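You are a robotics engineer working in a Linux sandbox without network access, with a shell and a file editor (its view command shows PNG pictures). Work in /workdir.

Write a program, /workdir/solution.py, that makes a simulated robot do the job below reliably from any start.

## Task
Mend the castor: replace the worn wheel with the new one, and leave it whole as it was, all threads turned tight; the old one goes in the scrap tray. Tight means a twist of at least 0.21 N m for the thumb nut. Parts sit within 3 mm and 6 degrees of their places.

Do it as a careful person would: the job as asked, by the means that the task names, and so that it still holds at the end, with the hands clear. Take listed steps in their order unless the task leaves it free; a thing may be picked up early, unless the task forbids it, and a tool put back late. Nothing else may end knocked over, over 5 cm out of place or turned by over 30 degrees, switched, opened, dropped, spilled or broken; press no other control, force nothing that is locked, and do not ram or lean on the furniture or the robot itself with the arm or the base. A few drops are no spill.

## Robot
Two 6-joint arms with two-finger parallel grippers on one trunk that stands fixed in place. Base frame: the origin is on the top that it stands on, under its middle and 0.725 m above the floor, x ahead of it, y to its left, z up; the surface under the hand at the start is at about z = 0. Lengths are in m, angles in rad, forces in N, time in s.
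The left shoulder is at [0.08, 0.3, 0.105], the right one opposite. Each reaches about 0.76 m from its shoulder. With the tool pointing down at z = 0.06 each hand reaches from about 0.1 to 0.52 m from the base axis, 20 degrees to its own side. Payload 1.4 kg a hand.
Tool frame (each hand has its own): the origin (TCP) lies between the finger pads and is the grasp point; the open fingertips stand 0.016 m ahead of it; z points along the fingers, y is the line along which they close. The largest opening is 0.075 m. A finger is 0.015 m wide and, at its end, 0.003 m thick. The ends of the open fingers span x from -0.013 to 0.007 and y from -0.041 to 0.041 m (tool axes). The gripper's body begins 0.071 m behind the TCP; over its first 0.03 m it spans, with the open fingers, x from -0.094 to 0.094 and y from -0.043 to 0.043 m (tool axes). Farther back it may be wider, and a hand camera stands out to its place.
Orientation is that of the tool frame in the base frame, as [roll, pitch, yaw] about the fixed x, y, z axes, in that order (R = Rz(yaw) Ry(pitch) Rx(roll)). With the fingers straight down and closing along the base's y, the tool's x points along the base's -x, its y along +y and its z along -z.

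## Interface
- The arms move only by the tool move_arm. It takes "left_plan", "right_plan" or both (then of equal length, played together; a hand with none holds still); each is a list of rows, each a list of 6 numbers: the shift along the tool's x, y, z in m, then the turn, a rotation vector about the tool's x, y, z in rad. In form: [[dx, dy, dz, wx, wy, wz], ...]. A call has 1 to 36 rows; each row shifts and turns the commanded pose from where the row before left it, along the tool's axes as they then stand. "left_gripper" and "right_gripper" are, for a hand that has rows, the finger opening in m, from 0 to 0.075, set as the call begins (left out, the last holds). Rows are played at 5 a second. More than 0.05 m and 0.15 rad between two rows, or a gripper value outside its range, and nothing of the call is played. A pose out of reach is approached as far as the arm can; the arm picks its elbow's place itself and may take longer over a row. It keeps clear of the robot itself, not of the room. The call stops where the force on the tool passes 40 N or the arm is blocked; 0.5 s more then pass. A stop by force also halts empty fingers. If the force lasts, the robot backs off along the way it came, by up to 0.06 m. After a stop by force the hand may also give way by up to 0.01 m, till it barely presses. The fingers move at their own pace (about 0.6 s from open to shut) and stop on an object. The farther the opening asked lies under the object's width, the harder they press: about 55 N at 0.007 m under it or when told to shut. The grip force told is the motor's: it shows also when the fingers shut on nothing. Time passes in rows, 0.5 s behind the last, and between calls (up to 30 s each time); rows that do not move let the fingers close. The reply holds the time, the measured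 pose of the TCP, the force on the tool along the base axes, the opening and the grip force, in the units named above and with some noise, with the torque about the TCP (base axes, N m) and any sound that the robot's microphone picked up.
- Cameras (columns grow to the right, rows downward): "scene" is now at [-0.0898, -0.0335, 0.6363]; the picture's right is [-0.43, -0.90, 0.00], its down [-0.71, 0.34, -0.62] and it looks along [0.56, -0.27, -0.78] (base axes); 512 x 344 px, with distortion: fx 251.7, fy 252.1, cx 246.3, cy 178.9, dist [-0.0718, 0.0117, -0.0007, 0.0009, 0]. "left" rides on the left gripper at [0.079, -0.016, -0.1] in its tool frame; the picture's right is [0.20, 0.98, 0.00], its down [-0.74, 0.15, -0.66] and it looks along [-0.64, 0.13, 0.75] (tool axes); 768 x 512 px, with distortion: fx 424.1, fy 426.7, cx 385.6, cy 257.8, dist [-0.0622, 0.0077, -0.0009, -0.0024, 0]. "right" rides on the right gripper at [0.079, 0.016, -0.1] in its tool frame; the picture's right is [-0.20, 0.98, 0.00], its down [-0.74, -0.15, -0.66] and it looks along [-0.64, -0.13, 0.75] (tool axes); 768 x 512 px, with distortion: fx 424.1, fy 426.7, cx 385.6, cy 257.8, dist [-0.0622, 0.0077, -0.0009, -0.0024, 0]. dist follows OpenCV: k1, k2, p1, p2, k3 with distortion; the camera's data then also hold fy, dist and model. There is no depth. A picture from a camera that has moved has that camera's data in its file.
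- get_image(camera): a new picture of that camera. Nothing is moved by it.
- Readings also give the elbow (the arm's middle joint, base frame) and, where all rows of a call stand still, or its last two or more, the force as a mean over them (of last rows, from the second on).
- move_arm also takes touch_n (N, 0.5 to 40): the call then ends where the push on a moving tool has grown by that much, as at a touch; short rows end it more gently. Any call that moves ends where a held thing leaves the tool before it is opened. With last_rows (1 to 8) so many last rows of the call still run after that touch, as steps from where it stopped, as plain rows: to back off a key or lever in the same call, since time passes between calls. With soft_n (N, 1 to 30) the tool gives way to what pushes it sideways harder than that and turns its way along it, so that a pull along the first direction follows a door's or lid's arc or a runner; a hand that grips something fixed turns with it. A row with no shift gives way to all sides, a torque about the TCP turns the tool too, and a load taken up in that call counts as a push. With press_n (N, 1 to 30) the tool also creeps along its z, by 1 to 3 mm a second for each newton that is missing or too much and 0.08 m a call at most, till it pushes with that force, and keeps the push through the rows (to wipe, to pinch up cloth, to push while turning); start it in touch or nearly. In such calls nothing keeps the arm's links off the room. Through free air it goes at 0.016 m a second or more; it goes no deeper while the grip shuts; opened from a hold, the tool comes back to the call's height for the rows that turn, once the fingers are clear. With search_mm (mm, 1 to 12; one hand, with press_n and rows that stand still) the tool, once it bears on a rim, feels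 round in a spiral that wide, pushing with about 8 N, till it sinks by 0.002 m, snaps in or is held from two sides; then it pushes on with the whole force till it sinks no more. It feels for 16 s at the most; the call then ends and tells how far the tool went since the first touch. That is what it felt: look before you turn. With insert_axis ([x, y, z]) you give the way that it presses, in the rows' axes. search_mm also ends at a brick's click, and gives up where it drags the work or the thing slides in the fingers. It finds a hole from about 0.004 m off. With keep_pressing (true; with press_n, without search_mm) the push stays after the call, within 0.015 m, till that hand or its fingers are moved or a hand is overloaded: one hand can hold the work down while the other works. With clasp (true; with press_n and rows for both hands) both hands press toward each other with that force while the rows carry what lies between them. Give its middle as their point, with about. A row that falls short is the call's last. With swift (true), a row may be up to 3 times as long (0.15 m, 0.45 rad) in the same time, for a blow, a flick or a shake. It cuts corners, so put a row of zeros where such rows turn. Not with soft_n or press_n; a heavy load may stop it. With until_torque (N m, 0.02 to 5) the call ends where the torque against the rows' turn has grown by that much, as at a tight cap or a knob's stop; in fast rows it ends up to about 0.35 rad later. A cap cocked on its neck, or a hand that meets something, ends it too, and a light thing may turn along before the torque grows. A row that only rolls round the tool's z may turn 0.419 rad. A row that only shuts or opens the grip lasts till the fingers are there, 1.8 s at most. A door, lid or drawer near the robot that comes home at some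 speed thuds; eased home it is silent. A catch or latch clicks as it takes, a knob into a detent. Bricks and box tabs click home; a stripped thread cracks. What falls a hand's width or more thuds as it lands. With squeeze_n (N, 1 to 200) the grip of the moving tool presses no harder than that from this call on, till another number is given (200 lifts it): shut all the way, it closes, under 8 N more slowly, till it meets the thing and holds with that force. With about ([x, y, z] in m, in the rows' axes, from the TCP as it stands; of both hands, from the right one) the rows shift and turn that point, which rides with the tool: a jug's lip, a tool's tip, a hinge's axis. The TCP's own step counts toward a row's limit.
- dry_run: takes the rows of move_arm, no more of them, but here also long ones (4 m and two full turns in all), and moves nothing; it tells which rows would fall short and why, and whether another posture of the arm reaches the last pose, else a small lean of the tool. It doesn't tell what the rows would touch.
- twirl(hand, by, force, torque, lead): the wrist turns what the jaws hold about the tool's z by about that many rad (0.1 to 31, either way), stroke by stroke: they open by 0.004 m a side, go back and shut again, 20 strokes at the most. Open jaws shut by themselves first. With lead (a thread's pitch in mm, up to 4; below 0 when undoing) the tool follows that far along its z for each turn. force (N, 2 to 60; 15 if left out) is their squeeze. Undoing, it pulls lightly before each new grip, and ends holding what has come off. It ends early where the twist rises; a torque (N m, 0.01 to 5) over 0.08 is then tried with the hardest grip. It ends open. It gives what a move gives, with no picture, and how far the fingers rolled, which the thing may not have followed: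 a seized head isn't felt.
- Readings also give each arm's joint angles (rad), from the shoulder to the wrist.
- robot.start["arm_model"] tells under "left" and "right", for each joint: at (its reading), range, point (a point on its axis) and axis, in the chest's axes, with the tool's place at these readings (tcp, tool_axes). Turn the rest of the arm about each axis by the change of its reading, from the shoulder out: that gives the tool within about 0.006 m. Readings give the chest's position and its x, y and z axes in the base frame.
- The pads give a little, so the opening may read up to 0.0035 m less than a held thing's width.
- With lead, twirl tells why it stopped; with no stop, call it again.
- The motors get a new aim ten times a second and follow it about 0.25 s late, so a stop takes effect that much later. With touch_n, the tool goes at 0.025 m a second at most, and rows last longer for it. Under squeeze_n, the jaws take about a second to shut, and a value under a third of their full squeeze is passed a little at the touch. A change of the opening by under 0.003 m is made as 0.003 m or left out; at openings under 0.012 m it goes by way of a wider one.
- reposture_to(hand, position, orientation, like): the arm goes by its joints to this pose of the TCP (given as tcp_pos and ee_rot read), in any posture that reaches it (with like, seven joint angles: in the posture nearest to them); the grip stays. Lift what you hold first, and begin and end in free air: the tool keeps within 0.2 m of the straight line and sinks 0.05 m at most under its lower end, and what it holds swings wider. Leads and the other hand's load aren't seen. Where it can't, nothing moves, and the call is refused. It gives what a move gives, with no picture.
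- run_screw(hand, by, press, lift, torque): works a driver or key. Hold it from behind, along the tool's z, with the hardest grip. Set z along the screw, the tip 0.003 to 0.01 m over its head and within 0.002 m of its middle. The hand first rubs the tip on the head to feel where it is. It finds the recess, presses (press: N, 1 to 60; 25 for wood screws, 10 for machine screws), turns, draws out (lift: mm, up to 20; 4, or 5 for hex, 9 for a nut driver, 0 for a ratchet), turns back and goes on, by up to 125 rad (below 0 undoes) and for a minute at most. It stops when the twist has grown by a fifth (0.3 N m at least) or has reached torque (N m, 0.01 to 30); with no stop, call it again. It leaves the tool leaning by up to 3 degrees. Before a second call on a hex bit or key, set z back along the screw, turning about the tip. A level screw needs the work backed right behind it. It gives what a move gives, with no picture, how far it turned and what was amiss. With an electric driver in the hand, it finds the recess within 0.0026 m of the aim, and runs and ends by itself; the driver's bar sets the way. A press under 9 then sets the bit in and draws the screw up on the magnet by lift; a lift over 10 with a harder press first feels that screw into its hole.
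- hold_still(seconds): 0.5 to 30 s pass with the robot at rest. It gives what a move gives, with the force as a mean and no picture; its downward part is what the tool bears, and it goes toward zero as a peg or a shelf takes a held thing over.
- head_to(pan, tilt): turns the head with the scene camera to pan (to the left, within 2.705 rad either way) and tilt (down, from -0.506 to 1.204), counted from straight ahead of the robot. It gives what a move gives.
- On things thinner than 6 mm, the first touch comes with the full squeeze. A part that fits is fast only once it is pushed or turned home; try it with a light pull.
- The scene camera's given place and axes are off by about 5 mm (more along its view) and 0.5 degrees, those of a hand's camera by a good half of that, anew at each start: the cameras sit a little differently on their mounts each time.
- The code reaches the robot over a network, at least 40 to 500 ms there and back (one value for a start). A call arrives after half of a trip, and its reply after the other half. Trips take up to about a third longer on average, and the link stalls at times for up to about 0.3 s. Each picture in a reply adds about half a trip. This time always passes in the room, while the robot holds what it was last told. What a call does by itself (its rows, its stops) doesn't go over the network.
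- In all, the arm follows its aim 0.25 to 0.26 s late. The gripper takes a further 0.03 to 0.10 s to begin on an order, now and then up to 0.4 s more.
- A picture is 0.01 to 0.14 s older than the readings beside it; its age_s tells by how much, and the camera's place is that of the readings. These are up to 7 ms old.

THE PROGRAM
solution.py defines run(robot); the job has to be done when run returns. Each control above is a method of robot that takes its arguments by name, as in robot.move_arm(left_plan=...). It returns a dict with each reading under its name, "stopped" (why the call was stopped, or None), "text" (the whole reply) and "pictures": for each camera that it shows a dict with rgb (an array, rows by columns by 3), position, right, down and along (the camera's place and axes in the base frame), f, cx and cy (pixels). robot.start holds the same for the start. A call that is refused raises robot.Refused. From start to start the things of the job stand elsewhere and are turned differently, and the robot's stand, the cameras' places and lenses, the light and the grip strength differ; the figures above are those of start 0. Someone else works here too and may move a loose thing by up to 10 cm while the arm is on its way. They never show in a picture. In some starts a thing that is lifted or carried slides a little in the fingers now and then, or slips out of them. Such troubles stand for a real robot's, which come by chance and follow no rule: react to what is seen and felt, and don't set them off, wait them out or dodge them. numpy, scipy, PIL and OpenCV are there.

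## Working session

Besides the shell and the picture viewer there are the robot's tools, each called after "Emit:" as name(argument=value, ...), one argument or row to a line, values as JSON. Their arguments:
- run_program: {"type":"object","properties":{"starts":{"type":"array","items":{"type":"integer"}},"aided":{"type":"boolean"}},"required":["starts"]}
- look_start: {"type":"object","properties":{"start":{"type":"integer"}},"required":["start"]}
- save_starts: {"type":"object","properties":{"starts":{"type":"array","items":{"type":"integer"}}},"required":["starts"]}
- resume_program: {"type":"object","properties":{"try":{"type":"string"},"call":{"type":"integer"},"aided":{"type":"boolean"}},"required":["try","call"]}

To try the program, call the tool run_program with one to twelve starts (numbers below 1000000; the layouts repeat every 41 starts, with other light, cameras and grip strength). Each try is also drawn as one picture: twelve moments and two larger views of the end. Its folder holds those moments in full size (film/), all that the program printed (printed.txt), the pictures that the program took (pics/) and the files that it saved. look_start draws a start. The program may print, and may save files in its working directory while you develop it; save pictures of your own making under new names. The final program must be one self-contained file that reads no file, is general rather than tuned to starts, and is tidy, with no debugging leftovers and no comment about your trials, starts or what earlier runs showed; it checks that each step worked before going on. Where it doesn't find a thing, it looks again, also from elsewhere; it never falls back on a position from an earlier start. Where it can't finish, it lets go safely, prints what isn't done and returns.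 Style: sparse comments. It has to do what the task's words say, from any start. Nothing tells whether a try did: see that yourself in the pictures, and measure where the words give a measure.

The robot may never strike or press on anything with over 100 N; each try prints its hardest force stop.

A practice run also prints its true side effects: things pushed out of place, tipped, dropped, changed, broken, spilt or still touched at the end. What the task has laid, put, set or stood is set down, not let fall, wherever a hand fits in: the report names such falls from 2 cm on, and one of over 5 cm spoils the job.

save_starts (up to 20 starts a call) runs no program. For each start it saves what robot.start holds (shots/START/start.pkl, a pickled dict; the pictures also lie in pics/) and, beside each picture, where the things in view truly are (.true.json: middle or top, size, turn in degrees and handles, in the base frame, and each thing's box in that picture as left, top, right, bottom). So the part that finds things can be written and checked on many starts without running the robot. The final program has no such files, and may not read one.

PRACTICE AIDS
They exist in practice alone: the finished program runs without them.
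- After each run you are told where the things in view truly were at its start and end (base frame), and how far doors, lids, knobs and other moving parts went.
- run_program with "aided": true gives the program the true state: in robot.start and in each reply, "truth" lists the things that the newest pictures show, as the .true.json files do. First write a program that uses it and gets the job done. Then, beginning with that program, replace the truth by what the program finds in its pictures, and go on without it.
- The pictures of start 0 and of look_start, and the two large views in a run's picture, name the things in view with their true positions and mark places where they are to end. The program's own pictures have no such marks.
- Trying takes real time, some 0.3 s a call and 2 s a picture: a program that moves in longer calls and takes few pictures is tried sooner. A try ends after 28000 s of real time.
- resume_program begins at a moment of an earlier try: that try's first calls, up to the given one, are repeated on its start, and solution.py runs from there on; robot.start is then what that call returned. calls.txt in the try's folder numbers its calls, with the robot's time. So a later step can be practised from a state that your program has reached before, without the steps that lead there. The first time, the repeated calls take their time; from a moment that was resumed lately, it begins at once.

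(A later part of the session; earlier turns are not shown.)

Emit:
run_program(
  starts=[269,270,260,261],
)

```text
start 269: the program ran to its end; ended at 1135 s after 726 calls; force stops 0; side effects: none; picture: runs/072_start269/film.png
truly, at the start (base frame, m): new wheel middle [0.246, 0.391, 0.031], turned -125.0 degrees; side plate middle [0.3, -0.059, 0.099], turned -90.0 degrees; thumb nut middle [0.3, -0.103, 0.111], turned -90.0 degrees; thumb nut middle [0.3, -0.015, 0.111], turned -90.0 degrees; yellow axle cap middle [0.3, -0.015, 0.126], turned -90.0 degrees; worn wheel middle [0.3, -0.015, 0.059], turned -90.0 degrees; scrap tray top [0.31, -0.35, 0.013], turned -90.0 degrees; scrap tray middle [0.31, -0.35, 0.023], turned -90.0 degrees; castor fork in its holder middle [0.3, -0.078, 0.068], turned -90.0 degrees; castor leaflet middle [0.587, 0.078, 0.133], turned -93.0 degrees; repair board middle [0.32, -0.015, 0.005], turned -90.0 degrees; yut throwing stick middle [0.43, 0.682, 0.046], turned -90.0 degrees; yut throwing stick middle [0.43, 0.714, 0.046], turned -90.0 degrees; game tray middle [0.43, 0.73, 0.05], turned -180.0 degrees
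truly, at the end (base frame, m): new wheel middle [0.3, -0.015, 0.059], turned 100.0 degrees; side plate middle [0.3, -0.059, 0.099], turned -90.0 degrees; thumb nut middle [0.3, -0.103, 0.111], turned 41.0 degrees; thumb nut middle [0.3, -0.015, 0.111], turned 7.0 degrees; yellow axle cap middle [0.3, -0.015, 0.126], turned -118.0 degrees; worn wheel middle [0.31, -0.349, 0.035], turned -151.0 degrees; scrap tray top [0.31, -0.35, 0.013], turned -90.0 degrees; scrap tray middle [0.31, -0.35, 0.023], turned -90.0 degrees; castor fork in its holder middle [0.3, -0.078, 0.068], turned -90.0 degrees; ginger sweet carton back flap middle [0.365, -0.645, 0.215], turned to 106.0 degrees (shut 0.0, open 108.0); repair board middle [0.32, -0.015, 0.005], turned -90.0 degrees; yut throwing stick middle [0.43, 0.682, 0.046], turned -90.0 degrees; ginger sweet carton left flap middle [0.274, -0.78, 0.216], turned to 100.0 degrees (shut 0.0, open 108.0); yut throwing stick middle [0.43, 0.714, 0.046], turned -90.0 degrees
truly, parts that move: ginger sweet carton left flap turns from 0 (shut) to 108 (open) degrees: 100 at the start, 100 to 100 on the way, 100 at the end; ginger sweet carton back flap turns from 0 (shut) to 108 (open) degrees: 106 at the start, 106 to 106 on the way, 106 at the end
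The castor has its new wheel, and the worn one is in the scrap tray.

start 270: the program ran to its end; ended at 1128 s after 754 calls; force stops 0; side effects: none; picture: runs/072_start270/film.png
truly, at the start (base frame, m): new wheel middle [0.263, 0.031, 0.031], turned 98.0 degrees; side plate middle [0.3, -0.159, 0.099], turned -90.0 degrees; thumb nut middle [0.3, -0.203, 0.111], turned -90.0 degrees; thumb nut middle [0.3, -0.115, 0.111], turned -90.0 degrees; yellow axle cap middle [0.3, -0.115, 0.126], turned -90.0 degrees; worn wheel middle [0.3, -0.115, 0.059], turned -90.0 degrees; castor fork in its holder middle [0.3, -0.178, 0.068], turned -90.0 degrees; scrap tray middle [0.31, -0.45, 0.023], turned -90.0 degrees; repair board middle [0.32, -0.115, 0.005], turned -90.0 degrees; castor leaflet middle [0.608, -0.172, 0.133], turned -83.0 degrees; yut throwing stick middle [0.43, 0.582, 0.046], turned -90.0 degrees; yut throwing stick middle [0.43, 0.614, 0.046], turned -90.0 degrees; game tray middle [0.43, 0.63, 0.05], turned -180.0 degrees; new year envelope middle [0.65, 0.65, 0.036], its own corners [[0.597, 0.564, 0.035], [0.687, 0.556, 0.035], [0.703, 0.736, 0.035], [0.613, 0.744, 0.035]], 100% lying open
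truly, at the end (base frame, m): new wheel middle [0.299, -0.115, 0.059], turned 77.0 degrees; white spacer middle [0.299, -0.115, 0.087], turned -88.0 degrees; side plate middle [0.299, -0.16, 0.099], turned -90.0 degrees; thumb nut middle [0.299, -0.203, 0.111], turned 25.0 degrees; thumb nut middle [0.3, -0.115, 0.111], turned 98.0 degrees; yellow axle cap middle [0.3, -0.115, 0.126], turned -102.0 degrees; worn wheel middle [0.306, -0.447, 0.035], turned -155.0 degrees; scrap tray top [0.31, -0.45, 0.013], turned -90.0 degrees; scrap tray middle [0.31, -0.45, 0.023], turned -90.0 degrees; castor fork in its holder middle [0.299, -0.178, 0.068], turned -90.0 degrees; repair board middle [0.32, -0.115, 0.005], turned -90.0 degrees; yut throwing stick middle [0.43, 0.614, 0.046], turned -90.0 degrees; game tray middle [0.43, 0.63, 0.05], turned -180.0 degrees; yut throwing stick middle [0.43, 0.646, 0.046], turned -90.0 degrees; yut throwing stick middle [0.43, 0.678, 0.046], turned -90.0 degrees; castor leaflet middle [0.608, -0.172, 0.133], turned -83.0 degrees
truly, parts that move: ginger sweet carton back flap turns from 0 (shut) to 108 (open) degrees: 106 at the start, 106 to 106 on the way, 106 at the end; ginger sweet carton left flap turns from 0 (shut) to 108 (open) degrees: 100 at the start, 100 to 100 on the way, 100 at the end
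The castor has its new wheel, and the worn one is in the scrap tray.

start 260: the program ran to its end; ended at 1452 s after 844 calls; force stops 0; side effects: none; picture: runs/072_start260/film.png
truly, at the start (base frame, m): new wheel middle [0.198, 0.448, 0.031], turned -26.0 degrees; side plate middle [0.25, -0.009, 0.099], turned -90.0 degrees; thumb nut middle [0.25, -0.053, 0.111], turned -90.0 degrees; thumb nut middle [0.25, 0.035, 0.111], turned -90.0 degrees; yellow axle cap middle [0.25, 0.035, 0.126], turned -90.0 degrees; worn wheel middle [0.25, 0.035, 0.059], turned -90.0 degrees; scrap tray top [0.26, -0.3, 0.013], turned -90.0 degrees; scrap tray middle [0.26, -0.3, 0.023], turned -90.0 degrees; castor leaflet middle [0.524, -0.067, 0.133], turned -93.0 degrees; castor fork in its holder middle [0.25, -0.028, 0.068], turned -90.0 degrees; repair board middle [0.27, 0.035, 0.005], turned -90.0 degrees; ginger sweet carton middle [0.315, -0.73, 0.125], turned 0.0 degrees; yut throwing stick middle [0.38, 0.732, 0.046], turned -90.0 degrees
truly, at the end (base frame, m): new wheel middle [0.25, 0.036, 0.059], turned 173.0 degrees; side plate middle [0.25, -0.008, 0.099], turned -90.0 degrees; thumb nut middle [0.25, -0.053, 0.111], turned 34.0 degrees; thumb nut middle [0.25, 0.035, 0.111], turned 39.0 degrees; yellow axle cap middle [0.25, 0.035, 0.126], turned -63.0 degrees; worn wheel middle [0.26, -0.3, 0.035], turned -149.0 degrees; scrap tray top [0.26, -0.3, 0.013], turned -90.0 degrees; scrap tray middle [0.26, -0.3, 0.023], turned -90.0 degrees; ginger sweet carton back flap middle [0.315, -0.595, 0.215], turned to 106.0 degrees (shut 0.0, open 108.0); castor fork in its holder middle [0.25, -0.027, 0.068], turned -90.0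 degrees; repair board middle [0.27, 0.035, 0.005], turned -90.0 degrees; ginger sweet bag middle [0.314, -0.732, 0.132], turned 0.0 degrees; ginger sweet carton middle [0.315, -0.73, 0.125], turned 0.0 degrees; ginger sweet carton right flap middle [0.404, -0.73, 0.216], turned to 98.0 degrees (shut 0.0, open 108.0); castor leaflet middle [0.524, -0.067, 0.133], turned -93.0 degrees
truly, parts that move: ginger sweet carton right flap turns from 0 (shut) to 108 (open) degrees: 98 at the start, 98 to 98 on the way, 98 at the end; ginger sweet carton back flap turns from 0 (shut) to 108 (open) degrees: 106 at the start, 106 to 106 on the way, 106 at the end; ginger sweet carton left flap turns from 0 (shut) to 108 (open) degrees: 100 at the start, 100 to 100 on the way, 100 at the end
The castor has its new wheel, and the worn one is in the scrap tray.

start 261: the program ran to its end; ended at 1327 s after 749 calls; force stops 0; side effects: none; picture: runs/072_start261/film.png
truly, at the start (base frame, m): new wheel middle [0.209, 0.451, 0.031], turned -101.0 degrees; side plate middle [0.3, 0.041, 0.099], turned -90.0 degrees; thumb nut middle [0.3, -0.003, 0.111], turned -90.0 degrees; thumb nut middle [0.3, 0.085, 0.111], turned -90.0 degrees; yellow axle cap middle [0.3, 0.085, 0.126], turned -90.0 degrees; worn wheel middle [0.3, 0.085, 0.059], turned -90.0 degrees; scrap tray top [0.31, -0.25, 0.013], turned -90.0 degrees; scrap tray middle [0.31, -0.25, 0.023], turned -90.0 degrees; repair board middle [0.32, 0.085, 0.005], turned -90.0 degrees; castor leaflet middle [0.607, 0.136, 0.133], turned -97.0 degrees; castor fork in its holder middle [0.3, 0.022, 0.068], turned -90.0 degrees; ginger sweet carton middle [0.365, -0.68, 0.125], turned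 0.0 degrees; mackerel tin middle [0.67, -0.65, 0.115], turned -10.0 degrees
truly, at the end (base frame, m): new wheel middle [0.3, 0.086, 0.059], turned 172.0 degrees; side plate middle [0.3, 0.041, 0.099], turned -90.0 degrees; thumb nut middle [0.3, -0.003, 0.111], turned 44.0 degrees; thumb nut middle [0.3, 0.085, 0.111], turned 61.0 degrees; yellow axle cap middle [0.3, 0.085, 0.126], turned -60.0 degrees; worn wheel middle [0.31, -0.252, 0.035], turned -136.0 degrees; scrap tray top [0.31, -0.25, 0.013], turned -90.0 degrees; scrap tray middle [0.31, -0.25, 0.023], turned -90.0 degrees; ginger sweet carton back flap middle [0.365, -0.545, 0.215], turned to 106.0 degrees (shut 0.0, open 108.0); repair board middle [0.32, 0.085, 0.005], turned -90.0 degrees; ginger sweet carton left flap middle [0.274, -0.68, 0.216], turned to 100.0 degrees (shut 0.0, open 108.0); ginger sweet bag middle [0.364, -0.682, 0.132], turned 0.0 degrees; ginger sweet carton middle [0.365, -0.68, 0.125], turned 0.0 degrees; castor fork in its holder middle [0.3, 0.023, 0.068], turned -90.0 degrees; castor leaflet middle [0.607, 0.136, 0.133], turned -97.0 degrees
truly, parts that move: ginger sweet carton back flap turns from 0 (shut) to 108 (open) degrees: 106 at the start, 106 to 106 on the way, 106 at the end; ginger sweet carton right flap turns from 0 (shut) to 108 (open) degrees: 98 at the start, 98 to 98 on the way, 98 at the end; ginger sweet carton left flap turns from 0 (shut) to 108 (open) degrees: 100 at the start, 100 to 100 on the way, 100 at the end
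The castor has its new wheel, and the worn one is in the scrap tray.
```

```bash
cd /workdir; cmp solution.py runs/072_start269/solution.py && cmp solution.py runs/070_start249/solution.py && echo "same as tested"; grep -nE "DEV|TRACE|truth|pickle|imwrite|imread|[^.f_ ] ?\bopen\(" solution.py | head; grep -nE "^(import|from) " solution.py; grep -n "#" solution.py; grep -n "print(" solution.py; echo; grep -H "Trying\|Stopped\|slipped\|Taking" runs/070_start*/printed.txt runs/072_start*/printed.txt
```

```text
same as tested
6:from functools import lru_cache
7:from itertools import islice, product
9:import cv2
10:import numpy as np
11:from scipy.ndimage import maximum_filter
12:from scipy.spatial import ConvexHull
13:from scipy.spatial.transform import Rotation
37:# ---------------------------------------------------------------- geometry
105:# ---------------------------------------------------------------- pictures and edge models
384:# ---------------------------------------------------------------- the things
385:# The castor's frame: origin on the table under the axle, z up, the holder toward -y.
386:# A part's frame: origin in the middle of its underside.
436:    s = Shape(0.9)  # the bore counts more: it tells the two ends apart
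646:# ---------------------------------------------------------------- the arms
667:        self.limits[2, 0] = 0.7  # a straighter elbow reads its own friction as a large force
671:        # joint offsets, shift of the base, and joint play that holds only near where it was seen
872:# ---------------------------------------------------------------- seeing
1113:# ---------------------------------------------------------------- the job
1145:    # ---- moving about
1190:    # ---- finding
1271:    # ---- planning
1439:    # ---- handling
1645:    # ---- threads
1728:    # ---- the steps
1786:    # ---- when something goes wrong
1808:                print(f'{trouble}.')
1836:                print(f'Trying again: {trouble}.')
1858:            print(f'Taking the new wheel off again: {trouble}.')
1871:                print(f'The {arm.name} arm stays where it is: {trouble}.')
1878:        print('The castor has its new wheel, and the worn one is in the scrap tray.')
1881:        print(f'Stopped: {trouble}. Not done: {left}.')

runs/070_start251/printed.txt:Trying again: the axle nut slipped out of the fingers.
runs/070_start251/printed.txt:Trying again: the rear nut slipped out of the fingers.
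runs/070_start257/printed.txt:Trying again: the cap slipped out of the fingers.
```

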